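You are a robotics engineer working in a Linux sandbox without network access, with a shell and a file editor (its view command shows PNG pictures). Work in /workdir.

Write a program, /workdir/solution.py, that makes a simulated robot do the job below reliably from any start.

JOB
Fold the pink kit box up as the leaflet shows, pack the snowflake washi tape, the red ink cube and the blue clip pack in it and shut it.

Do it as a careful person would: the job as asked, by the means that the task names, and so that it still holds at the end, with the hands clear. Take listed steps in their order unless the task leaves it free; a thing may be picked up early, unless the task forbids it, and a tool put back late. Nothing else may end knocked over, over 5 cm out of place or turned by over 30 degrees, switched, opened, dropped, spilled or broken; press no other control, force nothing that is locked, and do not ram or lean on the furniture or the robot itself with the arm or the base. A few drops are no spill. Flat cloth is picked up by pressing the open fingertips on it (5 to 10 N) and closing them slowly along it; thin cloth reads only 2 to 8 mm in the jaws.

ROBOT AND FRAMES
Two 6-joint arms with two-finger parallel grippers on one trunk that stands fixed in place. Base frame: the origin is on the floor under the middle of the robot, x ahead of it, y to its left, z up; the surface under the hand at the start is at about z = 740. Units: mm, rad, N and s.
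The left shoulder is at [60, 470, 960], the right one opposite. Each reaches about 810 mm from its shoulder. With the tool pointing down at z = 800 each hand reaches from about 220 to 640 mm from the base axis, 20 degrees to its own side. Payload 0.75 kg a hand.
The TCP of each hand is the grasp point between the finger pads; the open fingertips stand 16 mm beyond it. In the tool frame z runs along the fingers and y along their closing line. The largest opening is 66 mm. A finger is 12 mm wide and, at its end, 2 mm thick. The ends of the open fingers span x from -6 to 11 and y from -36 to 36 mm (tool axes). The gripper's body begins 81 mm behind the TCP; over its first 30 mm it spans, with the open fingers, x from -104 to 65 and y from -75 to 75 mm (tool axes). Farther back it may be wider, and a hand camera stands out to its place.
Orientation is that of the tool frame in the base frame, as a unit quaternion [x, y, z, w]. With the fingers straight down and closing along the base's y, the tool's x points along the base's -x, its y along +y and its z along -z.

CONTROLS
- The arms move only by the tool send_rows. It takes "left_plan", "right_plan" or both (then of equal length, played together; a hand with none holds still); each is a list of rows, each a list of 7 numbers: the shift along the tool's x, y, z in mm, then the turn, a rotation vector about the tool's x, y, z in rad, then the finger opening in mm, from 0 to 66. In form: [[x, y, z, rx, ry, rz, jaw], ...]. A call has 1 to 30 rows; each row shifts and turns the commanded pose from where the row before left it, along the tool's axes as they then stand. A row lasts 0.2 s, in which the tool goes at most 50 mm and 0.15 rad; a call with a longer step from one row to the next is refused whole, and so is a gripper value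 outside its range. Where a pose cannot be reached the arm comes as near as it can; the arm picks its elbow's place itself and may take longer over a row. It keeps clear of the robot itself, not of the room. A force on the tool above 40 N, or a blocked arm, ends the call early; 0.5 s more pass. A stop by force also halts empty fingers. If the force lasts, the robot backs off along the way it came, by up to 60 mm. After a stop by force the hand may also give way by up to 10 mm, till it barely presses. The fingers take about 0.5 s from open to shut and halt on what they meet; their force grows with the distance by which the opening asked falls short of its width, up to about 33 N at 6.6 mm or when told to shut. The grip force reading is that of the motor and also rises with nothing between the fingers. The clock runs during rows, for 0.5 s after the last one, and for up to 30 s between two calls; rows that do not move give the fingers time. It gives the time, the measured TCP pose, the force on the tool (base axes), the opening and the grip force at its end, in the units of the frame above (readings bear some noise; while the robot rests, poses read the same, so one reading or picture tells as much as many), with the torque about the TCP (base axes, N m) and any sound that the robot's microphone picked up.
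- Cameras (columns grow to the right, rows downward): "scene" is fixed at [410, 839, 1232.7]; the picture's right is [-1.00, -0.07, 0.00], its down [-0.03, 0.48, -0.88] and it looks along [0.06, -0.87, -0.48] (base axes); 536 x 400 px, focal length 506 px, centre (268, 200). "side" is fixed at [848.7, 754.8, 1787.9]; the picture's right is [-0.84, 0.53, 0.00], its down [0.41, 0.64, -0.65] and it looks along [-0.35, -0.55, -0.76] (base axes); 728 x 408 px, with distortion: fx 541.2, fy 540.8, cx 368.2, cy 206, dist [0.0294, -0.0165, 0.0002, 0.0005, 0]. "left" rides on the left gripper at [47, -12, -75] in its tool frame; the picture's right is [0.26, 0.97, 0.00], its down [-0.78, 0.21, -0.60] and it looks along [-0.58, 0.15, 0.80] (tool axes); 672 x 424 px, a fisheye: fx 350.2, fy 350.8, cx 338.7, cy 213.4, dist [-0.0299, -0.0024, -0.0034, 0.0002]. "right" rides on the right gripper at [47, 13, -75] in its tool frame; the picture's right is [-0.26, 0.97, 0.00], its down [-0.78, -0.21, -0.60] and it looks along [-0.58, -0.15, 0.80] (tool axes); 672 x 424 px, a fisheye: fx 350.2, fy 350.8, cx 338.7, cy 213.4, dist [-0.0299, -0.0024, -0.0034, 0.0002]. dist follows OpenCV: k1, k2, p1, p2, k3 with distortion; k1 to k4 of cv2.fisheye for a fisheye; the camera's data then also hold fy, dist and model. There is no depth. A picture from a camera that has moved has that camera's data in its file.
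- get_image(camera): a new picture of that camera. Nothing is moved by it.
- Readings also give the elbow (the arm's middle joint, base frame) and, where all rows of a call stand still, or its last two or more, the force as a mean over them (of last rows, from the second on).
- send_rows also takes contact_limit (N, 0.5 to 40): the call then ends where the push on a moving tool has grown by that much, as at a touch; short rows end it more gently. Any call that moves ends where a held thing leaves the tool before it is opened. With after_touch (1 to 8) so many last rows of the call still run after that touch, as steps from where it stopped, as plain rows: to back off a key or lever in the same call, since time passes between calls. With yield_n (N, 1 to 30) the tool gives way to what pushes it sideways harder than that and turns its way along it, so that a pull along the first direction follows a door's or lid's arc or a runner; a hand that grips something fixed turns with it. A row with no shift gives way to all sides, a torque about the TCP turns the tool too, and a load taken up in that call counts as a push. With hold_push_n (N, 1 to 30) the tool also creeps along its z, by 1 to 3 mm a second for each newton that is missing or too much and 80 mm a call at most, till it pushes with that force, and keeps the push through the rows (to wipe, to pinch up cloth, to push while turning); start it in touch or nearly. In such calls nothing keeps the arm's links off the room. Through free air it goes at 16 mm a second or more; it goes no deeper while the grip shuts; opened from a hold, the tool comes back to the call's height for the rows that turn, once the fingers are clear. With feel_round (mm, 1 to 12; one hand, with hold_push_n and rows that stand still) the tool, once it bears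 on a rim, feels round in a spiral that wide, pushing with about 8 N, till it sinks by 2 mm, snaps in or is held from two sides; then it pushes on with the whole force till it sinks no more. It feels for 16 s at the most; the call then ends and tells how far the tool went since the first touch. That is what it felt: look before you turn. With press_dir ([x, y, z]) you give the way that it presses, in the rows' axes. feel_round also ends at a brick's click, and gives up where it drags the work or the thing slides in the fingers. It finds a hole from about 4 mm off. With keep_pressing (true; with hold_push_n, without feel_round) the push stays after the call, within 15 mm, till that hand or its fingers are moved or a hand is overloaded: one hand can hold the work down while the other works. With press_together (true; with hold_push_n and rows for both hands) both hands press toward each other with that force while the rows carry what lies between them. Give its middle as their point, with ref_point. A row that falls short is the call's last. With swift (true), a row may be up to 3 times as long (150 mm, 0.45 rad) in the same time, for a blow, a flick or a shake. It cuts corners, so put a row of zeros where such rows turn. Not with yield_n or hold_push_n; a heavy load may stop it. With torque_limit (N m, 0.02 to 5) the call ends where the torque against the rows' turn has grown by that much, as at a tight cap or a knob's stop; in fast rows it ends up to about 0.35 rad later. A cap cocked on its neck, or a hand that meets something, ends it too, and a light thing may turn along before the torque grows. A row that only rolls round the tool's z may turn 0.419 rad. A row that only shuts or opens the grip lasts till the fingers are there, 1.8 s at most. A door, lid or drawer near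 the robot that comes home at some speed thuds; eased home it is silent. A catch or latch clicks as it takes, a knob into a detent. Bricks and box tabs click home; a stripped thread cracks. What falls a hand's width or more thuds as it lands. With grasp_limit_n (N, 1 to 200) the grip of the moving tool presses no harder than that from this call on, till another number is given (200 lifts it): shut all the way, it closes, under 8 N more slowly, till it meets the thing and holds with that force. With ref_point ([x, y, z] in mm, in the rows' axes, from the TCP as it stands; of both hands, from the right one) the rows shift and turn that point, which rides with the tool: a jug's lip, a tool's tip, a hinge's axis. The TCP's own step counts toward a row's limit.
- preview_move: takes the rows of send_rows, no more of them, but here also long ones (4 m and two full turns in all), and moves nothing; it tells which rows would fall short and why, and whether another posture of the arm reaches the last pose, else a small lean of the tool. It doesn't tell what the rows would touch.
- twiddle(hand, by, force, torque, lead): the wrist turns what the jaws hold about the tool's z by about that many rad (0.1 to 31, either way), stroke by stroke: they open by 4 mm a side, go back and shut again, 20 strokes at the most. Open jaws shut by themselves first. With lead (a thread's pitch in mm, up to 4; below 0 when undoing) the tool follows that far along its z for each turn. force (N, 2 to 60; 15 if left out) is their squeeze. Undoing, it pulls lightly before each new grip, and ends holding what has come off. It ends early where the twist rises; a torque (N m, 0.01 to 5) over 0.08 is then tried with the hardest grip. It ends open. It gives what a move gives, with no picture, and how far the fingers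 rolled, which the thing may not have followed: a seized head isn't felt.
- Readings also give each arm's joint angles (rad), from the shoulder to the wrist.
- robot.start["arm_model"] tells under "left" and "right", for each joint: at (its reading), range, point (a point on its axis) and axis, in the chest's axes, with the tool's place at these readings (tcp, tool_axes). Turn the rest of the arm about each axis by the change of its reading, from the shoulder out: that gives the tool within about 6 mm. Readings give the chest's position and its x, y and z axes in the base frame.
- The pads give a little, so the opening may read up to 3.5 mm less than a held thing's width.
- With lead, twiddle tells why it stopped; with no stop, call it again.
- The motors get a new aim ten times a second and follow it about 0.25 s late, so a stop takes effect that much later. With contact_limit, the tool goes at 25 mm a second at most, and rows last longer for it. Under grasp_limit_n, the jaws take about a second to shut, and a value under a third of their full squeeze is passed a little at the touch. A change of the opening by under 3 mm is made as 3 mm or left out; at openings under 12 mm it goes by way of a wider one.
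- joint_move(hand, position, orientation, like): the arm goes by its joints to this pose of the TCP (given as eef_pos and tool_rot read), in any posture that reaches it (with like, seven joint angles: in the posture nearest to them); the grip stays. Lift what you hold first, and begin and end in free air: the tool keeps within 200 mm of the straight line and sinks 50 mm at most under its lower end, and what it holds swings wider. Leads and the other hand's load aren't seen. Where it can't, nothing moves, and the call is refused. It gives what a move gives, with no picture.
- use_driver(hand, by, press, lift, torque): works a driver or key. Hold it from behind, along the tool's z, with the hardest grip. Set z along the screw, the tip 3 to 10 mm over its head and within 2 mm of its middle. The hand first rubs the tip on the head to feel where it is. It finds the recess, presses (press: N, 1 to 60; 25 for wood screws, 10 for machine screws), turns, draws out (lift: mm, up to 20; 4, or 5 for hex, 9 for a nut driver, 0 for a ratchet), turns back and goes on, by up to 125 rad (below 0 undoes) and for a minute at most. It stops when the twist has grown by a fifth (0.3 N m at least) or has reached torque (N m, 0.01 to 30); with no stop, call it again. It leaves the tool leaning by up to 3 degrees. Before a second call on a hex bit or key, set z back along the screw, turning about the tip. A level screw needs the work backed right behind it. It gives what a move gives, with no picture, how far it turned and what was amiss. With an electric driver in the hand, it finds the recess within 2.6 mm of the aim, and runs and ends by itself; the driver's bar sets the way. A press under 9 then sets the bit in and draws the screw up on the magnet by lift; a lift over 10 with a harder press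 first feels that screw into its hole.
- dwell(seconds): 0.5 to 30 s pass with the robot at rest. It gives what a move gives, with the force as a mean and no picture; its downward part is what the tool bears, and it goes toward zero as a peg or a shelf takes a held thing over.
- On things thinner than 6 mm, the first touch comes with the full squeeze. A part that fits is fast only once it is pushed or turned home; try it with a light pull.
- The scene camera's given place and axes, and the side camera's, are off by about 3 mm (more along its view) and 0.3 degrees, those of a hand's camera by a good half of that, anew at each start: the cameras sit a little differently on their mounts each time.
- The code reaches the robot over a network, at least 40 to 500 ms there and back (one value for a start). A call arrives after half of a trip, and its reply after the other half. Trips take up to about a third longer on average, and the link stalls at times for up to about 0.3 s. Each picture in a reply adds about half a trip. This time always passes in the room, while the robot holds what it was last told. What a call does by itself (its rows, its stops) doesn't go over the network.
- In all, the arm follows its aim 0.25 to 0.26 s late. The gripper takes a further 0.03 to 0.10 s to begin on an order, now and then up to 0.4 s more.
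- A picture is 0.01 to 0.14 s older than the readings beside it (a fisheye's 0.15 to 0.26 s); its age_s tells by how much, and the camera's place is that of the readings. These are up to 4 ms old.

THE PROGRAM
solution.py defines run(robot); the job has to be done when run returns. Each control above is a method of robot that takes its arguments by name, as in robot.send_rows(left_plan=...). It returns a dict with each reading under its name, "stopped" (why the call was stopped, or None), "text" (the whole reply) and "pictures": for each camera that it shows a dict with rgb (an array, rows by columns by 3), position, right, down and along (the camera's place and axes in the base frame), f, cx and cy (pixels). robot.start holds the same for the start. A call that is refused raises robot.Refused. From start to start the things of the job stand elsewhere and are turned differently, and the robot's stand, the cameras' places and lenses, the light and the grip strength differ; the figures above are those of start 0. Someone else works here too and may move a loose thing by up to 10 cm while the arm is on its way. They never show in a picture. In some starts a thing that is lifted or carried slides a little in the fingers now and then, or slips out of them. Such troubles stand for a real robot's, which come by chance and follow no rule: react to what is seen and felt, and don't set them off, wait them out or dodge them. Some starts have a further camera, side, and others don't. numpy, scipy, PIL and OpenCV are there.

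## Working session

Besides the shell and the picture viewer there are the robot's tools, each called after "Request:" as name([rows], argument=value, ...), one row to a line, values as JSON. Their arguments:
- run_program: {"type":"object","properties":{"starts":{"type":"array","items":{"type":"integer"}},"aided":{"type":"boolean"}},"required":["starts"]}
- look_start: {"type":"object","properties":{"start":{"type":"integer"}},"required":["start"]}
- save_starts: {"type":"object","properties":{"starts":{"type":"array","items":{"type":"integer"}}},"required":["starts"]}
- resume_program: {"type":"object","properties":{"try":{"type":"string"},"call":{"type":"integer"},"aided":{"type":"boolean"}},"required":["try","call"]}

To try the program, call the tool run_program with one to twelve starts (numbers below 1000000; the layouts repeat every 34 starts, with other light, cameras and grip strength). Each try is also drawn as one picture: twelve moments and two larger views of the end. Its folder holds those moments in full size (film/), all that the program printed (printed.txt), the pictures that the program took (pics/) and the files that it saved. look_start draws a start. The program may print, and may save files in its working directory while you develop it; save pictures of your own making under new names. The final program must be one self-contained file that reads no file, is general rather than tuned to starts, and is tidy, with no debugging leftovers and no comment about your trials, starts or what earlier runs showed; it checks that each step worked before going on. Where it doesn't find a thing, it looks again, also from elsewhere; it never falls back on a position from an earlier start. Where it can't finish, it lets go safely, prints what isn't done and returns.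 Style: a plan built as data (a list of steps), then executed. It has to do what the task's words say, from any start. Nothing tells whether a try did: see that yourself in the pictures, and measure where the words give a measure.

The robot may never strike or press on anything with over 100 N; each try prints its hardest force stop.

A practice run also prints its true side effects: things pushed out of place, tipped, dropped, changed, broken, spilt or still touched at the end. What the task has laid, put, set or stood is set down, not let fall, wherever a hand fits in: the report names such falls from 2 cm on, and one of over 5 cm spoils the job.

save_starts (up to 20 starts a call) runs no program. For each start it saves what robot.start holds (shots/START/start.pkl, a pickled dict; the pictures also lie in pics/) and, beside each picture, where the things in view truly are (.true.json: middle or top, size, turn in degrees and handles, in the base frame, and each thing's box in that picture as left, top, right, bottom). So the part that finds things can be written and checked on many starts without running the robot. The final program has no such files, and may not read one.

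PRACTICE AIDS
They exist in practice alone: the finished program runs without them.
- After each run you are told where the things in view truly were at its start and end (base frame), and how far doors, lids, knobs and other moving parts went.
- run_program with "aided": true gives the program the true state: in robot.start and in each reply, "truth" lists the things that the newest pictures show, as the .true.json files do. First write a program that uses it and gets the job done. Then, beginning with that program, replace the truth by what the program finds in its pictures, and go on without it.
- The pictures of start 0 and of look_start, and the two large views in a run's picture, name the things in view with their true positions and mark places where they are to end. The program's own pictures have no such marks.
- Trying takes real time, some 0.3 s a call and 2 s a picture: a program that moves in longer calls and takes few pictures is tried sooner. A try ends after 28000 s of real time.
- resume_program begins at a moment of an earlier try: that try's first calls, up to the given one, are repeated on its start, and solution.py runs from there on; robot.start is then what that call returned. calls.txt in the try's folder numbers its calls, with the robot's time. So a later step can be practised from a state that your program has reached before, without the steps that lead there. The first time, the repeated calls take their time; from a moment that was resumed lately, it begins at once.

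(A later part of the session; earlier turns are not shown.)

```bash
cd /workdir; sed -n 1,400p src/f_skills.py
```

```text
# ---------------------------------------------------------------- Ways about a crease

@dataclass
class Crease:
    """Places and hand poses about a crease. Angles count from the flat panel, as the fold's do; with back, the
    panel stays put and the rest of the box turns about it."""
    name: str
    back: bool = False
    flip: int = 1
    pitch: float = 76.0
    gap: float = 40.0
    tilt: float = 0.0

    def placed(self, frames):
        parent, hinge, outward, _ = PANELS[self.name]
        R, t = frames[parent]
        self.out, self.up = R @ [*outward, 0] * (-1 if self.back else 1), R[:, 2]
        self.origin, axis = t + R @ [*hinge, 0], np.cross(self.out, self.up)
        self.axis = axis if axis[2] > 0 else -axis
        return self

    def ray(self, angle):
        return self.out * cos(angle) + self.up * sin(angle)

    def point(self, radius, angle, outside=CARD / 2):
        return self.origin + radius * self.ray(angle) + outside * self.ray(angle - 90)

    def finger(self, point, push=np.zeros(3), pitch=None, gap=None):
        """The open hand astride the crease, with its outer fingertip at a point and its fingers at a pitch."""
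        pitch, gap = self.pitch if pitch is None else pitch, self.gap if gap is None else gap
        lever = gap / 2 * self.ray(pitch - 90)
        R = tool_axes(-self.ray(pitch), self.flip * self.ray(pitch - 90)) @ ry(np.radians(self.tilt))
        return Way(point - lever + 5 * abs(sin(self.tilt)) * self.ray(pitch), R, gap, push, lever)

    def beside(self, length):
        return self.finger(self.point(length + 8, 0), -2 * UP)

    def against(self, length, force):
        return [self.finger(self.point(length, 0), -2 * UP - share * force * self.out) for share in (0.2, 1)]

    def lifting(self, length, force, last):
        """The fingertip pushes on the edge of a flat panel and takes it up by friction."""
        arcs = np.cumsum(np.minimum(np.arange(1, 99), 5.0))
        angles = np.degrees(arcs / length)
        return [self.finger(self.point(length, a), 120 / length * self.ray(a + 90) - force * self.ray(a))
                for a in angles[angles < last]]

    def sweeping(self, length, force, first, last):
        """The finger carries the edge of a raised panel up on its pad, then pushes the panel over with its tip."""
        ways, start = [], min(13.0, length * sin(first))
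        low, high = np.degrees(np.arcsin(np.array([start, 33]) / length))
        angles = np.r_[np.arange(low, high, np.degrees(1.8 / length)), np.arange(high, last - 1, np.degrees(3.5 / length + 0.03)), last]
        for a in angles[angles > first - 2]:
            point = self.point(length, a) - np.interp(a, (25, 55), (start, 13)) * self.ray(max(a, self.pitch))
            push = np.interp(a, (0, 90), (50, 150)) / length * self.ray(a + 90) - np.interp(a, (35, 60), (force, 0)) * self.ray(a)
            ways.append(self.finger(point, push))
        return ways

    def pinching(self, radius, angle, height, jaw=0.0):
        """The fingers come down along a rising crease and hold its panel by the faces."""
        R = tool_axes(-self.axis * cos(self.tilt) - self.ray(angle) * sin(self.tilt), self.flip * self.ray(angle + 90))
        return Way(self.point(radius, angle, 0) + height * self.axis, R, jaw)

    def tipping(self, along, angle, jaw=0.0):
        """The fingers hold an ear that stands by the crease, with the tray tipped over the crease by an angle."""
        point = self.point(2.0, angle, -19) + along * np.cross(self.out, self.up)
        R = tool_axes(-self.ray(angle + 90), self.flip * self.ray(angle)) @ ry(np.radians(self.tilt))
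        return Way(point, R, jaw, -min(7.0, angle / 3) * UP)

    def inner_wall(self, wall, top, over, radius, outside=0.0):
        """A point of the inner wall, for folds of the front wall, of its top, and of top and inner wall together."""
        return (self.point(47.1, wall, 0) + 6.7 * self.ray(wall + top) + radius * self.ray(wall + over)
                + outside * self.ray(wall + over - 90))

    def creasing(self, wall, over, jaw=0.0):
        """The fingers hold the inner wall and the wall top by their faces."""
        return replace(self.finger(self.inner_wall(wall, over, over, -4.7), pitch=wall + over, gap=0), jaw=jaw)

    def rolling(self, wall, over):
        """The inner fingertip takes the inner wall up and over the front wall, which the outer fingertip backs."""
        folds = [*np.linspace((wall - 8, over - 8), (90, 90), 18), *np.linspace((90, 93), (90, 153), 21)]
        ways = []
        for wall, over in folds:
            point = self.inner_wall(wall, min(over, 90), over, np.interp(over, (115, 150), (35, 39)), CARD / 2)
            pitch = np.interp(over, (90, 115, 153), (50, 62, 94))
            gap = 56 if over <= 90 else (CARD / 2 - (point - self.origin) @ self.out) / sin(pitch)
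            push = -np.interp(over, (55, 90, 125, 150), (0, 9, 9, 3)) * self.up
            ways.append(self.finger(point + gap * self.ray(pitch - 90), push, pitch, gap))
        return [replace(way, lever=np.zeros(3)) for way in ways]

    def clicking(self, pitch, jaw=0.0):
        """The fingers squeeze the front wall and the inner wall together low down."""
        return replace(self.finger(self.point(9.5, 90, -3.4), -2 * self.up, pitch, 0), jaw=jaw)

    def on_lid(self, wall, lid, radius, outside=CARD / 2):
        return self.point(46.9, wall, 0) + radius * self.ray(wall + lid) + outside * self.ray(wall + lid - 90)

    def shutting(self, wall, lid, radius=48.0, pitch=48.0):
        """The upper fingertip pushes the lid over, and the lower one comes to back the wall."""
        point, gap = self.on_lid(wall, lid, radius), 56.0
        pitch = max(pitch, np.degrees(np.arcsin((CARD / 2 - (point - self.origin) @ self.out) / gap)) if lid > 44 else 0)
        way = self.finger(point + gap * self.ray(pitch - 90), 110 / radius * self.ray(wall + lid + 90), pitch, gap)
        return replace(way, lever=-way.lever)

    def swinging(self, wall, lid, last):
        """From behind the leaning lid till the back wall stands and the lid is folded to an angle."""
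        first = [np.interp(wall + lid, (52, 75), values) for values in ((118, 42), (12, 30))]
        keys = np.array([(wall - 9, lid, *first), (80, max(lid, 10) + 6, 42, 33), (91, 44, 42, 36), (91, last, 48, 48)])
        return [self.shutting(*key) for a, b in zip(keys, keys[1:]) for key in np.linspace(a, b, 7)[:-1]] + [self.shutting(*keys[-1])]

    def from_front(self, point, push=np.zeros(3), pitch=22.0):
        """Shut fingers that reach in from the box's front, with their lower edges level."""
        R = tool_axes(self.ray(-pitch), np.cross(self.up, self.out))
        return Way(point, R, 0.0, push)

    def on_flap(self, lid, flap, radius):
        over = 90 + lid + flap
        return self.from_front(self.on_lid(90, lid, 122.8, 0) + radius * self.ray(over) + 3 * self.ray(over - 90), 3 * self.ray(over + 90))


LOCKED = {"front wall": 89.5, "wall top": 89, "inner wall": 90.5, "left side": 89, "right side": 89,
          "left front ear": 90, "right front ear": 90}
UNROLLED = [{"front wall": 47, "wall top": 50, "inner wall": inner} for inner in (5, 30, 58)]
SHUT = {"back wall": 88, "lid": 92, "lid flap": 86}
SPRUNG = [{"back wall": 50, "lid": lid, "lid flap": 52} for lid in (32, 50)] + [{"back wall": 86, "lid": 72, "lid flap": 60}]
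WINGS = ("left lid wing", "right lid wing")

# Where to press on a flat panel to tow the blank, and how little the blank then swings round (a radius of gyration).
TOW_SPOTS = {"base": (0, 0, 600), "inner wall": (0, -142, 280), "lid": (0, 175, 400),
             "left front ear": (-100, -90, 135), "right front ear": (100, -90, 135),
             "left lid wing": (-92, 188, 150), "right lid wing": (92, 188, 150)}


def resting(folded):
    """The angle to which a crease springs back from a fold."""
    return 0.68 * (folded - 21)


def towed(place, spot, shifts):
    """The blank's places along the way when it is towed at a spot by each of some shifts."""
    point, arm = complex(*spot[:2]), complex(spot[0], spot[1] - 40)
    start, yaw = complex(*place[:2]) + point * np.exp(1j * place[2]), np.full(len(shifts), place[2])
    places = []
    for share in np.linspace(0.1, 1, 10):
        yaw = yaw + (np.conj(arm * np.exp(1j * yaw)) * shifts / 10).imag / (abs(arm) ** 2 + spot[2] ** 2)
        centre = start + share * shifts - point * np.exp(1j * yaw)
        places.append(np.c_[centre.real, centre.imag, yaw])
    return np.array(places)


# ---------------------------------------------------------------- Skills

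class Folder(Body):
    """What the hands can do with the box."""

    def __init__(self, robot):
        super().__init__(robot)
        self.farthest, self.wing_folds, self.things, self.packed = None, {}, {}, []
        self.folding = False

    def at(self, x, y, z):
        return np.array([*self.belief.place[:2], TABLE]) + self.along(x, y, z)

    def along(self, x, y, z):
        return rz(self.belief.place[2]) @ [x, y, z]

    def card(self, but=()):
        """Points of all that stands up from the table, leaving out some panels or goods."""
        places = {**self.things, **{name: self.slot(name) for name in self.packed}}
        goods = [np.linspace(top, np.roll(top, 1, 0), 3, endpoint=False).reshape(-1, 3)
                 for name, place in places.items() if name in GOODS and name not in but
                 for top in [THINGS[name].outline(place, self.floor_under(place) + THINGS[name].size[2])]]
        return np.concatenate([raised_card(self.belief.frames(), but)] + goods)

    def slot(self, name):
        x, y, angle = SLOTS[name]
        return np.array([*self.at(x, y, 0)[:2], self.belief.place[2] + np.radians(angle)])

    def in_box_frame(self, points):
        return (np.asarray(points)[..., :2] - self.belief.place[:2]) @ rz(self.belief.place[2])[:2, :2]

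    def floor_under(self, place):
        if (abs(self.in_box_frame(place)) < PANELS["base"][3][1]).all():
            return TABLE + CARD
        return TABLE + THINGS[BOARD].size[2] * (BOARD in self.things and THINGS[BOARD].margin(self.things[BOARD], place) > 0)

    def swept(self, *folds):
        """Points of raised card in each of some states of folding."""
        return np.concatenate([raised_card(panel_frames(self.belief.place, {**self.belief.angles, **fold})) for fold in folds])

    def go(self, hand, way):
        """Takes a hand through free air, by a detour if the straight way has no room."""
        arm, card, others = self.arms[hand], self.card(), [self.arms[OTHER[hand]].aim]
        start, parked = arm.aim, replace(PARKED[hand], jaw=way.jaw)
        if start is way:
            return
        routes = [[way]] + [climb(hand, start, z) + by + climb(hand, way, z)[::-1] + [way]
                            for by in ([], [parked]) for z in (90, 150, 230, 290)]
        best = (-np.inf, [])
        for route in routes:
            steps = [step for a, b in zip([start] + route, route) for step in swing(hand, a, b, b is way)]
            low = min(step.p[2] for step in steps) - min(start.p[2], way.p[2], TABLE + 45) + 5
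            best = max(best, (min(passage(hand, [start] + steps, card, others), low, 3), steps), key=lambda pair: pair[0])
            if best[0] >= 3:
                break
        if best[0] < 0: print('   go: tight', best[0])
        self.play({hand: best[1]}, free=True)
        if way is PARKED[hand] and arm.known != "exact":
            self.jump(hand, way)

    def touch_down(self, hand, way):
        steps = self.arms[hand].landing(way)
        self.go(hand, steps[0].moved(25 * UP))
        self.move(hand, steps[0], speed=60, free=True)
        self.move(hand, *steps[1:], speed=20)

    def press_down(self, hand, way):
        """Sets the fingertips on a surface, follows it if it lies higher or lower than was thought, and tells by how much."""
        arm = self.arms[hand]
        self.touch_down(hand, way)
        for _ in range(3):
            miss = (arm.pose[0] - arm.aim.p)[2]
            if abs(miss) > 2.5:
                self.move(hand, replace(arm.aim, p=arm.aim.p + miss * UP), speed=30)
        if abs(arm.aim.p[2] - way.p[2]) > 16:
            raise Trouble("the fingertips did not land where they should")
        return arm.aim.p[2] - way.p[2]

    def park(self):
        for hand in sorted(HANDS, key=lambda hand: -self.arms[hand].aim.p[2]):
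            self.go(hand, PARKED[hand])

    def rise(self, hand, height=60):
        way = self.arms[hand].aim
        self.move(hand, way.moved(0), way.moved(8 * UP), way.moved(height * UP - 3 * UP), way.moved(height * UP), free=True)

    def together(self, hand, *ways, speed=120, **options):
        """Moves a hand while the other, which holds the card down, bears against most of its push."""
        steps, hold = self.arms[hand].line(ways, speed), self.arms[OTHER[hand]].aim
        bearing = [replace(hold, push=hold.push * UP - 0.65 * step.push * [1, 1, 0]) for step in steps]
        self.play({hand: steps, OTHER[hand]: bearing}, **options)

    def best_hold(self, hand, spots, force, card, others):
        """The place and attitude in which a hand can hold the card down with most room, and that room."""
        ways = [(touching(spot, R, -force * UP), lean) for spot in spots for lean, R in attitudes((0, 15, 30, 42))]
        return max(((room(hand, [way], card, others) - lean / 20, way) for way, lean in ways), key=lambda pair: pair[0])

    def tray_hold(self, reach=-47.0, force=14.0):
        """The right hand's fingers lie on top of the front wall, which leaves the lid all its room."""
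        way = Crease("back wall").placed(self.belief.frames()).from_front(self.at(0, -59, 50.5), -force * UP)
        depth = reach + 59
        lever = way.R @ [5 + 0.37 * depth, 0, -depth]
        return replace(way, p=way.p - lever, lever=lever, jaw=20)

    def view_from(self, target, attitude, distance=140.0):
        return Way(target + attitude @ [35 + distance / 4, 0, -distance], attitude)

    def near_part(self, hand):
        """A point of the box that a hand can well look at."""
        points = card_points(self.belief.frames())
        nearest = points[np.linalg.norm(points - SHOULDER[hand] - [400, 0, 0], axis=1).argmin()]
        return nearest + 60 * unit(self.at(0, 30, 0) - nearest)

    def views_round(self, hand, target, distance=140.0):
        """Pictures of a place in three attitudes that differ."""
        self.go(OTHER[hand], PARKED[OTHER[hand]])
        toward = np.degrees(np.arctan2(*(SHOULDER[hand] - target)[1::-1]))
        for side, lean, roll in ((0, 10, 0), (70, 25, 70), (-70, 25, -70)):
            ways = [self.view_from(target, leaning(toward + side * k, lean + more, toward + 180 + roll * j), distance)
                    .moved(back * np.array([cos(toward), sin(toward), 0.3]))
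                    for back in (0, 70, 140, 210) for more in (0, 15) for k in (1, 0.5) for j in (1, 0.5)]
            way = next((way for way in ways if room(hand, [way], self.card(), [self.arms[OTHER[hand]].aim]) > 3), None)
            if way:
                self.go(hand, way)
                yield self.picture(hand)

    def calibrate(self, hand):
        """Looks at the box from several sides, which shows the offsets of the arm's joints."""
        if sum(map(self.belief.update, self.views_round(hand, self.near_part(hand)))) < 2:
            raise Trouble(f"the {hand} hand's camera does not show the box")

    def tell_folds(self, hand, guesses):
        """Looks from several sides which of some states of folding the box is in."""
        views = list(self.views_round(hand, self.at(0, 0, 30), 180))
        score = lambda guess: sum(self.belief.try_guess(view, guess)[0] for view in views)
        self.belief.expect_folds(max(guesses, key=score), 12)
        for view in views:
            self.belief.update(view)

    def plan_drag(self, hand, start, end, force, riding=()):
        """The room that a hand has to slide something, with the goods that ride on it, and its poses on the way."""
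        card, fixed = self.card(), self.card(riding if riding else HINGES)
        paths = [(lean, [touching(p, R, -force * UP) for p in np.linspace(start, end, 5)])
                 for lean, R in attitudes((0, 15, 30, 42))]
        wrist = lambda path: 100 * (min(inverse(hand, way.p, way.R)[4] for way in path) - 0.42)
        spare = lambda path: min(room(hand, path[:1], card), room(hand, path, fixed), wrist(path))
        return max(((spare(path) - lean / 4, path) for lean, path in paths), key=lambda pair: pair[0])

    def drag(self, hand, path):
        """Presses shut fingertips on something flat and slides it along the table."""
        arm, way = self.arms[hand], unit(path[-1].p - path[0].p)
        height, pull = self.press_down(hand, path[0]), path[0].push + 0.5 * np.linalg.norm(path[0].push) * way
        self.move(hand, replace(arm.aim, push=pull), speed=60)
        for share in np.linspace(0, 1, 2 + int(np.linalg.norm(path[-1].p - path[0].p) / 70))[1:]:
            self.move(hand, path[0].toward(path[-1], share).moved(6 * way + height * UP, push=pull), speed=60)
            height += np.clip((arm.pose[0] - arm.aim.p)[2], -3, 3)
        self.move(hand, replace(arm.aim, push=path[0].push), speed=60)
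        self.rise(hand)

    def take_view(self, hand, target, distance=140.0, leans=(0, 20, 40)):
        """A picture of a place by a hand's camera, from the roomiest side; none if no side has room."""
        card, others, now = self.card(), [self.arms[OTHER[hand]].aim], self.arms[hand].aim
        ways = [(self.view_from(target, R, distance), lean) for lean, R in attitudes(leans, 45)]
        score = lambda way, lean: min(room(hand, [way], card, others), 12) - lean / 10 - np.linalg.norm(rotvec(now.R.T @ way.R))
        way, lean = max(ways, key=lambda pair: score(*pair))
        if score(way, lean) < -20:
            return None
        self.go(hand, way)
        return self.picture(hand)

    def survey(self, hand, target, guesses=({},)):
        """Looks at a part of the box with a hand's camera, and tells whether it was seen."""
        view = self.take_view(hand, target)
        return view is not None and self.belief.update(view, guesses)

    def plan_tow(self, goal):
        """The hand and the path that bring the box nearest to a goal, and where it will then be."""
        place, frames, plans = self.belief.place, self.belief.frames(), []
        points = cv2.convexHull(card_points(frames)[:, :2].astype(np.float32))[:, 0]
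        outline = (points[:, 0] + 1j * points[:, 1] - complex(*place[:2])) * np.exp(-1j * place[2])
        far = lambda y: np.maximum(FAR_EDGE, self.farthest[0] + 8 - 0.15 * abs(y - self.farthest[1]))
        near = np.clip(self.farthest[0] - 490, 130, STAND_EDGE)
        trespass = lambda p: np.max([p.real - far(p.imag), near - p.real, BOARD_LINE + 8 - p.imag], 0)
        allowed = max(0, trespass(points[:, 0] + 1j * points[:, 1]).max())
        grid = np.linspace(-1, 1, 41) * abs(np.linspace(-1, 1, 41)) * 260
        shifts = (grid[:, None] + 1j * grid).ravel()
        for name, spot in TOW_SPOTS.items():
            start = frames[name][0] @ [*spot[:2], CARD / 2] + frames[name][1]
            if frames[name][0][2, 2] < cos(6) or start[2] > TABLE + 9 or start[0] < TABLE_EDGE:
                continue
            places = towed(place, spot, shifts)
            swept = (places[..., 0] + 1j * places[..., 1])[1::4, :, None] + np.exp(1j * places[1::4, :, 2:]) * outline
            miss = np.hypot(np.linalg.norm(places[-1, :, :2] - goal[:2], axis=1), 500 * wrap(places[-1, :, 2] - goal[2]))
            beyond = np.maximum(trespass(swept) - allowed, 0).max((0, 2))
            ends = start + np.c_[shifts.real, shifts.imag, 0 * miss]
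            for hand in HANDS:
                reach = np.maximum(*(np.linalg.norm((p - SHOULDER[hand])[..., :2], axis=-1) for p in (start, ends)))
                cost = miss + 20 * beyond + 20 * np.maximum(reach - 660, 0) + reach / 50
                cost += 20 * np.maximum(TABLE_EDGE + 10 - ends[:, 0], 0)
                i = cost.argmin()
                plans.append((cost[i], hand, start, ends[i], places[-1, i]))
        for _, hand, start, end, place in sorted(plans, key=lambda plan: plan[0]):
            spare, path = self.plan_drag(hand, start, end, 12)
            if spare > -6:
                return hand, path, place
        raise Trouble("there is no room to slide the box")

    def tow(self, goal):
        hand, path, place = self.plan_tow(goal)
        self.go(OTHER[hand], PARKED[OTHER[hand]])
        self.go(hand, path[0].moved(-110 * path[0].R[:, 2], jaw=WIDE))
        self.confirm_box(hand)
        self.drag(hand, path)
        self.belief.expect_place(place, 8 + np.linalg.norm(path[-1].p - path[0].p) / 10)
        self.look(self.fixed_cameras[0])
        return hand, 0.5 * path[-1].p + 0.5 * self.at(0, 0, 0)

    def carry_tray(self, goal):
        """Takes the locked tray by its front wall and slides it toward a place."""
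        def path(flip, tilt, pitch, goal):
            creases = [Crease("front wall", flip=flip, tilt=tilt).placed(panel_frames(place, self.belief.angles))
                       for place in np.linspace(self.belief.place, goal, 4)]
            return [replace(c.clicking(pitch), p=c.point(30, 90, -3.4), push=np.zeros(3)) for c in creases]
        goal = self.belief.place + (goal - self.belief.place - [0, 0, 2 * np.pi * np.round((goal - self.belief.place)[2] / 2 / np.pi)])
        card, plans = self.card(["front wall", "left side", "right side"]), []
        for share in (1, 0.5):
            end = self.belief.place + share * (goal - self.belief.place)
            paths = [(abs(tilt) / 8 + abs(pitch - 90) / 4, path(flip, tilt, pitch, end))
                     for flip in (1, -1) for tilt in (-30, -15, 0, 15, 30) for pitch in (90, 78)]
            plans += [(min(room(hand, ways[:1], card), room(hand, ways, card[:0])) - cost + 20 * share - 20, hand, ways, end)
                      for hand in HANDS for cost, ways in paths]
        spare, hand, ways, end = max(plans, key=lambda plan: plan[0])
        if spare < -18:
            raise Trouble("there is no room to take the tray")
        self.go(OTHER[hand], PARKED[OTHER[hand]])
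        self.go(hand, ways[0].moved(90 * UP, jaw=WIDE))
        shift = self.confirm_box(hand)
        ways = [way.moved(shift) for way in ways]
        self.move(hand, ways[0].moved(45 * UP, jaw=40), ways[0].moved(0, jaw=40), speed=60, free=True)
        self.move(hand, *ways[:1] * 3)
        self.check_pinch(hand)
        self.move(hand, *[way.moved(3 * UP) for way in ways], ways[-1], speed=60)
        self.move(hand, *[ways[-1].moved(0, jaw=40)] * 2, ways[-1].moved(60 * UP, jaw=40), free=True)
        self.belief.expect_place(end, 10)
        return hand, self.at(0, 0, 30)

    def off_station(self, station):
        """How far the box is from a station, in mm, with its turn counted in."""
        miss = self.belief.place - station
        return max(np.hypot(*miss[:2]), 160 * abs(wrap(miss[2])))
```

```bash
cd /workdir; sed -n 401,774p src/f_skills.py
```

```text
    def bring_box(self, station):
        """Slides the box to a place."""
        for _ in range(14):
            if self.off_station(station) < 13:
                return
            locked = self.belief.angles["inner wall"] > 70
            if not self.survey(*(self.carry_tray if locked else self.tow)(station)):
                self.find_box()
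        raise Trouble("the box would not slide to its place")

    def overviews(self):
        """Sets of pictures of the table: by the fixed cameras, then from high above by each hand."""
        self.park()
        yield [self.picture(camera) for camera in self.fixed_cameras]
        for hand, ys in (("left", (250, 100)), ("right", (-100, 50))):
            views = [self.take_view(hand, np.array([400, y, TABLE]), 300, (0, 15)) for y in ys]
            self.park()
            yield [view for view in views if view]

    def find_box(self, guesses=({},), reach=130):
        """Looks for the box round its last known place, first from afar and then from near by."""
        old, states = self.belief.place, [{**self.belief.angles, **guess} for guess in guesses]
        guesses = [{name: state[name] for name in set().union(*guesses)} for state in states]
        turns = np.arange(-45, 50, 5) if self.belief.angles["left side"] > 20 else np.arange(-180, 180, 5)
        for views in self.overviews():
            place, number = search_box(views, states, old[:2], reach, old[2] + np.radians(turns))
            self.belief.expect_place(place, 12)
            self.belief.expect_folds(guesses[number], 12)
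            for view in views:
                if view.camera not in HANDS:
                    self.belief.update(view)
            for hand in sorted(HANDS, key=lambda hand: np.linalg.norm(self.at(0, 0, 0) - SHOULDER[hand])):
                if any(self.survey(hand, target, guesses) for target in (self.at(0, 0, 20), self.near_part(hand))):
                    if len(guesses) > 1:
                        self.tell_folds(hand, guesses)
                    return
                self.go(hand, PARKED[hand])
        self.belief.expect_place(old, 12)
        self.belief.expect_folds(guesses[0], 12)
        raise Trouble("the box is not to be seen")

    def check_pinch(self, hand):
        if self.arms[hand].opening < 0.9:
            raise Trouble("the fingers do not hold the card")

    def plan_pair(self, crease, ways, spots, card, swept=np.zeros((0, 3)), tilts=(-38, -22, 0, 22, 38)):
        """The room, the hand and its attitude for work at a crease, and how the other hand holds the card down."""
        frames, plans = self.belief.frames(), []
        creases = [replace(crease, flip=flip, tilt=tilt).placed(frames) for flip in (1, -1) for tilt in tilts]
        options = [(room(hand, ways(c), card) - abs(c.tilt) / 8, hand, c) for hand in (HANDS if spots else ["left"]) for c in creases]
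        for spare, hand, c in sorted(options, key=lambda option: -option[0])[:4]:
            if not spots:
                plans.append((room(hand, ways(c), card, [self.tray_hold()]) - abs(c.tilt) / 8, hand, c, self.tray_hold()))
            elif spare > -10:
                rest, hold = self.best_hold(OTHER[hand], [self.at(x, y, CARD) for x, y in spots], 20, np.vstack([card, swept]), ways(c))
                plans.append((min(spare, rest), hand, c, hold))
        spare, hand, crease, hold = max(plans, key=lambda plan: plan[0], default=(-99, None, None, None))
        print('   plan', round(spare), hand, crease and (crease.name, crease.flip, crease.tilt))
        if spare < -8:
            raise Trouble("there is no room for both hands")
        return hand, crease, hold

    def take_up(self, hand, ready, hold):
        """Brings the hands to work: one waits and looks while the other holds the card down."""
        spot = self.in_box_frame(hold.p)
        self.go(OTHER[hand], PARKED[OTHER[hand]])
        self.go(hand, ready)
        self.confirm_box(hand)
        self.press_down(OTHER[hand], replace(hold, p=self.at(*spot, hold.p[2] - TABLE)))
        self.belief.loosen_place(1.5)
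        self.look(hand)
        self.folding = True

    def confirm_box(self, hand):
        """Makes sure that the box lies about where it was thought to, looking from elsewhere too if need be,
        and gives the difference."""
        before, way = self.belief.place, self.arms[hand].aim
        self.belief.loosen_place(3)
        if not self.look(hand):
            seen = self.survey(hand, self.at(0, 0, 20))
            self.go(hand, way)
            if not seen:
                raise Trouble("the box is not where it was")
        if self.off_station(before) > 15:
            raise Trouble("the box has moved")
        return (self.belief.place - before) * [1, 1, 0]

    def let_up(self, hand):
        way = self.arms[hand].aim
        self.move(hand, way.moved(0), way.moved(12 * UP), speed=20)
        self.move(hand, way.moved(-70 * way.R[:, 2]), free=True)

    def find_edge(self, hand, crease, length, reach, force):
        """Sets a fingertip on the table beside a panel and slides it against the edge."""
        arm = self.arms[hand]
        self.touch_down(hand, crease.placed(self.belief.frames()).beside(length))
        crease.origin += UP * np.clip((arm.pose[0] - arm.aim.p)[2], -3, 5)
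        self.together(hand, *crease.against(reach, force), speed=20)

    def lift_edge(self, crease, length, force, last, spots):
        """Takes up a flat edge by friction and lays it down again, which starts a fold."""
        frames = self.belief.frames()
        points = card_points(frames) - crease.placed(frames).origin
        swept = points[points @ crease.out > 20] @ turn(np.cross(crease.out, UP) * np.radians(last)).T + crease.origin
        ways = lambda c: [c.beside(length), c.beside(length).moved(90 * UP)] + c.lifting(length, 0, last)[::-7]
        hand, crease, hold = self.plan_pair(crease, ways, spots, self.card(), swept)
        self.take_up(hand, crease.beside(length).moved(90 * UP), hold)
        arm = self.arms[hand]
        self.find_edge(hand, crease, length, length, force)
        crease.origin += crease.out * np.clip((arm.pose[0] - arm.aim.p) @ crease.out, -6, 6)
        lift = crease.lifting(length, force, last)
        self.together(hand, *lift)
        self.together(hand, *lift[:len(lift) // 3:-2])
        self.together(hand, arm.aim.moved(10 * crease.out), arm.aim.moved(10 * crease.out + 40 * UP))
        self.let_up(OTHER[hand])
        self.go(hand, crease.beside(length).moved(90 * UP))
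        self.belief.expect_place(self.belief.place, 4)
        self.belief.expect_fold(crease.name, 15, 10)
        self.look(hand, [{crease.name: a} for a in (3, 20)])

    def start_side(self, side):
        """Starts a side's fold: it is held flat while the rest of the blank is tilted up by its far edge."""
        opposite = self.belief.angles[f"{OTHER[side]} side"]
        length, force = 153 + (47.3 * cos(min(opposite, 16)) if opposite < 45 else 1), 3.5 if 4 < opposite < 45 else 7
        self.lift_edge(Crease(f"{side} side", back=True), length, force, 40, [(-96.5 * MIRROR[OTHER[side]], 0)])

    def start_front_wall(self):
        """Starts the front wall's fold: the tray is held by an ear and tipped over the wall, which lies on the table."""
        frames, card = self.belief.frames(), self.card(["left side", "right side"])
        ways = lambda c, along: [c.tipping(along, 0, WIDE).moved(100 * UP)] + [c.tipping(along, a) for a in np.linspace(0, 46, 10)]
        options = [(Crease("front wall", True, flip, tilt=tilt).placed(frames), along)
                   for flip in (1, -1) for tilt in (-12, 0, 12) for along in (-45, 45)]
        spare, crease, along = max(((room("right", ways(c, along), card) - abs(c.tilt) / 4, c, along) for c, along in options),
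                                   key=lambda plan: plan[0])
        print('   plan', round(spare), crease.flip, crease.tilt, along)
        self.go("left", PARKED["left"])
        self.go("right", ways(crease, along)[0])
        self.confirm_box("right")
        self.folding = True
        ready, *tips = ways(crease.placed(self.belief.frames()), along)
        self.move("right", tips[0].moved(45 * UP, jaw=34), tips[0].moved(0, jaw=34), speed=60, free=True)
        self.move("right", *tips[:1] * 4)
        self.check_pinch("right")
        self.move("right", *tips, speed=40)
        self.wait(4)
        self.move("right", *tips[::-1], speed=50)
        self.move("right", *[tips[0].moved(0, jaw=26)] * 2, tips[0].moved(45 * UP, jaw=26), ready, free=True)
        self.belief.expect_place(self.belief.place, 6)
        self.belief.expect_fold("front wall", 15, 10)
        self.survey("right", self.at(0, -90, 10), [{"front wall": a} for a in (3, 20)])

    def fold_up(self, name, length, last, spots):
        """Sweeps a panel that stands off the table over to an angle and holds it there till the crease has set."""
        ways = lambda c: [c.beside(length), c.beside(length).moved(90 * UP)] + c.sweeping(length, 0, 40, last)[::-5]
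        hand, crease, hold = self.plan_pair(Crease(name), ways, spots, self.card([name]),
                                            self.swept({name: last}, {name: 0.8 * last}))
        self.take_up(hand, crease.beside(length).moved((length + 43) * UP), hold)
        angle = self.belief.angles[name]
        crease.placed(self.belief.frames())
        if angle < 30:
            self.find_edge(hand, crease, length, length * cos(min(angle, 16)), 7 * 47 / length)
            sweep = crease.sweeping(length, 7 * 47 / length, angle, last)
        else:
            sweep = crease.sweeping(length, 0, angle - 10, last)
            self.move(hand, sweep[0].moved(8 * crease.out + 40 * UP), sweep[0].moved(8 * crease.out))
        self.together(hand, *sweep)
        self.wait(6)
        self.together(hand, *[way.moved(0) for way in crease.sweeping(length, 0, last / 2, last)[::-3]])
        way = self.arms[hand].aim
        self.together(hand, way.moved(8 * crease.out), way.moved(8 * crease.out + 50 * UP),
                      crease.beside(length).moved((length + 43) * UP))
        self.belief.expect_fold(name, 0.6 * last, 15)
        self.look(hand, [{name: a} for a in (5, 25, 50, 80, 105)])
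        self.let_up(OTHER[hand])

    def turn_round(self, name, radius, height, last, spots, tilts, upright=None):
        """Pinches a panel along its crease and turns it, while the other hand holds the box down."""
        first, true = self.belief.angles[name], lambda c: replace(c).placed(self.belief.frames())
        held = lambda c: replace(c).placed(panel_frames(self.belief.place, {**self.belief.angles, **(upright or {})}))
        turning = lambda c, first, last, n: [held(c).pinching(radius, a, height) for a in np.linspace(first, last, n)]
        off = lambda way, distance, jaw: way.moved(-distance * way.R[:, 2], jaw=jaw)
        astride = lambda c: true(c).pinching(radius, first, height, 32)
        ways = lambda c: [off(astride(replace(c, tilt=c.tilt / 2)), 75, WIDE), off(astride(c), 30, 32)] + turning(c, first, last, 7)
        hand, crease, hold = self.plan_pair(Crease(name), ways, spots, self.card([PANELS[name][0]]), self.card(), tilts)
        self.take_up(hand, ways(crease)[0], hold)
        turns = turning(crease, first, last, 20)
        self.move(hand, off(astride(crease), 30, 32), astride(crease), speed=60, free=True)
        self.move(hand, turns[0].moved(0, jaw=12), turns[0], turns[0], turns[0])
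        self.check_pinch(hand)
        self.move(hand, *turns)
        self.wait(5)
        self.check_pinch(hand)
        self.move(hand, *turning(crease, last, 0.6 * last, 9))
        way = self.arms[hand].aim
        self.move(hand, off(way, 0, 26), off(way, 0, 26), off(way, 40, 26), off(way, 75, WIDE), free=True)
        self.let_up(OTHER[hand])
        self.belief.expect_fold(name, resting(last), 3)
        return hand

    def fold_ear(self, name):
        side, end = PANELS[name][0], np.sign(PANELS[name][1][1])
        self.turn_round(name, 42, 2, 146, [(0, -end * y) for y in (45, 90, 135)], (-12, 0, 12), {side: 90})
        self.belief.expect_fold(side, self.belief.angles[side], 3)

    def fold_wing(self, name):
        """Folds a wing so far that it springs back to square, and farther each time that it has not. The hand
        bends the flap straight meanwhile."""
        last = self.wing_folds.get(name)
        last = min(170, last + (91 - self.belief.angles[name]) / 0.68) if last else 159
        hand = self.turn_round(name, 32, 33, last, (), (30, 36))
        self.wing_folds[name] = last
        self.belief.expect_fold(name, resting(last), 6)
        self.belief.expect_folds({fold: self.belief.angles[fold] for fold in ("back wall", "lid")}, 4)
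        self.belief.expect_fold("lid flap", min(self.belief.angles["lid flap"], 8), 5)
        self.belief.loosen_place(2)
        self.look(hand)
        self.go(hand, PARKED[hand])
        R, t = self.belief.frames()[name]
        self.survey(OTHER[hand], t + R @ [*PANELS[name][1], 0])

    def fold_flap(self, last):
        """Pinches the flap and bends it while the lid is drawn back."""
        def pinch(c, back, fold, jaw=0.0):
            angles = self.belief.angles
            c = replace(c).placed(panel_frames(self.belief.place, {**angles, **{n: angles[n] - back for n in ("back wall", "lid")}}))
            return replace(c.finger(c.point(17, fold, 0), pitch=fold, gap=0), jaw=jaw)
        off = lambda way, jaw: way.moved(-70 * way.R[:, 2], jaw=jaw)
        start = lambda: (0, self.belief.angles["lid flap"])
        back = (self.belief.angles["back wall"] + self.belief.angles["lid"] - 36) / 2
        bending = lambda c: [pinch(c, *folds) for folds in np.linspace(start(), (back, last), 8)]
        ways = lambda c: [off(bending(c)[0], WIDE)] + bending(c)
        hand, crease, hold = self.plan_pair(Crease("lid flap"), ways, (), self.card(["lid flap", "lid"]), self.card())
        self.take_up(hand, ways(crease)[0], hold)
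        self.move(hand, pinch(crease, *start(), 36), speed=80, free=True)
        self.move(hand, *bending(crease)[:1] * 3)
        self.check_pinch(hand)
        self.move(hand, *bending(crease), speed=60)
        self.wait(5)
        eased = pinch(crease, back, 0.56 * last)
        raised = replace(pinch(crease, 2, 0.56 * last, 40), R=eased.R)
        self.move(hand, pinch(crease, back, 0.8 * last), eased, eased.moved(0, jaw=40), eased.moved(0, jaw=40), raised, speed=60)
        self.move(hand, off(raised, WIDE), free=True)
        self.let_up(OTHER[hand])
        for name in ("back wall", "lid"):
            self.belief.expect_fold(name, self.belief.angles[name] - 3, 4)
        self.belief.expect_fold("lid flap", 0.56 * last, 6)
        self.go(hand, PARKED[hand])
        self.survey(OTHER[hand], self.at(0, 80, 90))

    def crease_wall_top(self):
        """Pinches the inner wall and bends it on the front wall, which gives way outward meanwhile."""
        wall = self.belief.angles["front wall"]
        ways = lambda c: [c.creasing(*folds) for folds in np.linspace((wall, 0), (12, 98), 8)]
        near = lambda c: c.creasing(wall, 0, WIDE).moved(80 * c.ray(wall))
        hand, crease, hold = self.plan_pair(Crease("front wall"), lambda c: [near(c)] + ways(c), [(0, 92), (0, 135)], self.card(["front wall"]))
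        self.take_up(hand, near(crease), hold)
        wall = self.belief.angles["front wall"]
        self.move(hand, crease.placed(self.belief.frames()).creasing(wall, 0, 36), speed=80, free=True)
        self.move(hand, *[crease.creasing(wall, 0)] * 3)
        self.check_pinch(hand)
        self.move(hand, *ways(crease), speed=50)
        self.wait(5)
        self.move(hand, crease.creasing(25, 80), crease.creasing(32, 55), speed=50)
        self.move(hand, *[crease.creasing(32, 55, 36)] * 2, crease.creasing(32, 55, WIDE).moved(80 * UP))
        self.belief.expect_folds({"front wall": 35, "wall top": 48, "inner wall": 4}, 8)
        self.let_up(OTHER[hand])
        self.survey(hand, self.at(0, -80, 30))

    def roll_over(self):
        """Rolls the inner wall over the front wall and the ears, and pinches it till its tabs click."""
        wall, over = self.belief.angles["front wall"], self.belief.angles["wall top"] + self.belief.angles["inner wall"]
        astride = lambda c: [c.clicking(90, WIDE).moved(z * UP) for z in np.linspace(50, 0, 9)]
        ways = lambda c: c.rolling(wall, over) if over < 140 else astride(c)
        hand, crease, hold = self.plan_pair(Crease("front wall"), lambda c: ways(c)[::-4], [(0, 92)],
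                                            self.card(["front wall", "left front ear", "right front ear"]))
        self.take_up(hand, ways(crease)[0].moved(20 * crease.out + 40 * UP), hold)
        roll = ways(crease.placed(self.belief.frames()))
        self.move(hand, roll[0].moved(10 * crease.out), roll[0].moved(0), free=True)
        self.move(hand, *roll[:18])
        for i in range(18, len(roll), 7):
            self.move(hand, *roll[i:i + 7])
            if np.linalg.norm(self.arms[hand].pose[0] - self.arms[hand].aim.p) > 20:
                raise Trouble("the inner wall does not go over the ears")
        for _ in range(3):
            self.move(hand, *[crease.clicking(pitch) for pitch in (91, 88, 85, 82, 80)])
            self.move(hand, *[crease.clicking(pitch) for pitch in (84, 88, 92, 94, 90)])
            locked = 6 < self.arms[hand].opening < 11
            if locked:
                break
        self.move(hand, *[crease.clicking(90, 30)] * 2, crease.clicking(90, 30).moved(80 * UP), free=True)
        self.let_up(OTHER[hand])
        if not locked:
            raise Trouble("the inner wall's tabs did not go home")
        self.belief.expect_folds(LOCKED, 0.5)
        self.survey(hand, self.at(0, -40, 30))

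    def swing_lid(self, last):
        """Holds the tray, stands the back wall up and pushes the lid over to an angle."""
        ways = lambda c: c.swinging(self.belief.angles["back wall"], self.belief.angles["lid"], last)
        ready = lambda c: ways(c)[0].moved(-50 * ways(c)[0].R[:, 2] + 30 * UP)
        hand, crease, hold = self.plan_pair(Crease("back wall"), lambda c: [ready(c)] + ways(c)[::3] + [c.shutting(91, 88).moved(5 * UP)], (), self.card(["back wall"]), tilts=(0,))
        self.take_up(hand, ready(crease), hold)
        swing = ways(crease.placed(self.belief.frames()))
        self.move(hand, swing[0].moved(0), free=True)
        for part in (swing[:7], swing[7:13], swing[13:]):
            self.together(hand, *part, speed=60)
        return crease, swing

    def lid_blocked(self):
        arm = self.arms["left"]
        return np.linalg.norm(arm.force) > 10 and (arm.pose[0] - arm.aim.p) @ self.along(0, 1, 1) > 6

    def leave_lid(self, crease, swing):
        """Lets the lid spring back on the left hand's finger, and takes the hand away."""
        self.move("left", *[way.moved(0) for way in swing[:1:-1]], swing[2].moved(50 * crease.out + 30 * UP))

    def stand_back_wall(self):
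        """Sets the back wall's crease fully and starts the lid's, so that the lid comes to rest nearly upright."""
        crease, swing = self.swing_lid(58)
        self.wait(6)
        self.leave_lid(crease, swing)
        self.let_up("right")
        self.belief.expect_fold("back wall", 48, 4)
        self.belief.expect_fold("lid", 28, 6)
        self.survey("right", self.at(0, 80, 70))

    def tuck_flap(self, crease, angle):
        """Pushes the flap in to an angle while the lid comes down, and tells whether it has passed the front wall."""
        backing = lambda lid: replace(crease.shutting(91, lid), push=crease.shutting(91, lid).push - 3 * crease.out)
        self.move("left", crease.shutting(91, 62), speed=30)
        tuck = [crease.on_flap(62, a, 35) for a in np.linspace(40, angle, 18)]
        self.move("right", tuck[0].moved(-25 * crease.out + 10 * UP), tuck[0].moved(0), free=True)
        self.play({"right": tuck, "left": [crease.shutting(91, 62).toward(backing(62), share) for share in np.linspace(0, 1, 18)]})
        for lids in np.arange(63, 78).reshape(3, 5):
            flaps, radii = np.interp(lids, (70, 77), (angle, angle - 10)), np.interp(lids, (68, 77), (35, 19))
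            self.play({"left": list(map(backing, lids)), "right": list(map(crease.on_flap, lids, flaps, radii))})
        way = self.arms["right"].aim
        self.play({"left": [crease.shutting(91, 78)], "right": [way.moved(-8 * crease.out + 2 * UP)]})
        self.move("right", way.moved(-30 * crease.out + 5 * UP), way.moved(-30 * crease.out + 40 * UP))
        self.move("left", *[crease.shutting(91, lid) for lid in (80, 84)], speed=30)
        return not self.lid_blocked()

    def lower_lid(self):
        """Swings the lid down with its wings in the box, and tucks its flap in behind the front wall."""
        crease, swing = self.swing_lid(56)
        if self.lid_blocked():
            self.leave_lid(crease, swing)
            self.belief.expect_fold(min(WINGS, key=self.belief.angles.get), 82, 0.3)
            raise Trouble("a wing does not go into the box")
        self.let_up("right")
        if not any(self.tuck_flap(crease, angle) for angle in (111, 120)):
            self.leave_lid(crease, swing)
            raise Trouble("the flap does not go into the box")
        self.move("left", crease.shutting(91, 88), speed=30)

    def shut_lid(self):
        """Brings the lid down, presses it home and looks that it stays."""
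        if self.belief.angles["back wall"] + self.belief.angles["lid"] < 165:
            self.lower_lid()
        else:
            self.go("right", self.tray_hold(-35, 0).moved(45 * UP))
        press = self.tray_hold(-35, 0).moved(1.5 * UP)
        self.move("right", press.moved(35 * UP), press.moved(5 * UP))
        self.move("right", press, press, press, speed=20)
        self.let_up("left")
        self.let_up("right")
        self.belief.expect_folds(SHUT, 12)
        self.go("left", PARKED["left"])
        self.wait(5)
        self.belief.expect_folds(SPRUNG[1], 12)
        self.belief.loosen_place(4)
        if not self.survey("right", self.at(0, -20, 50), [SHUT] + SPRUNG):
            self.find_box([SHUT] + SPRUNG)
```

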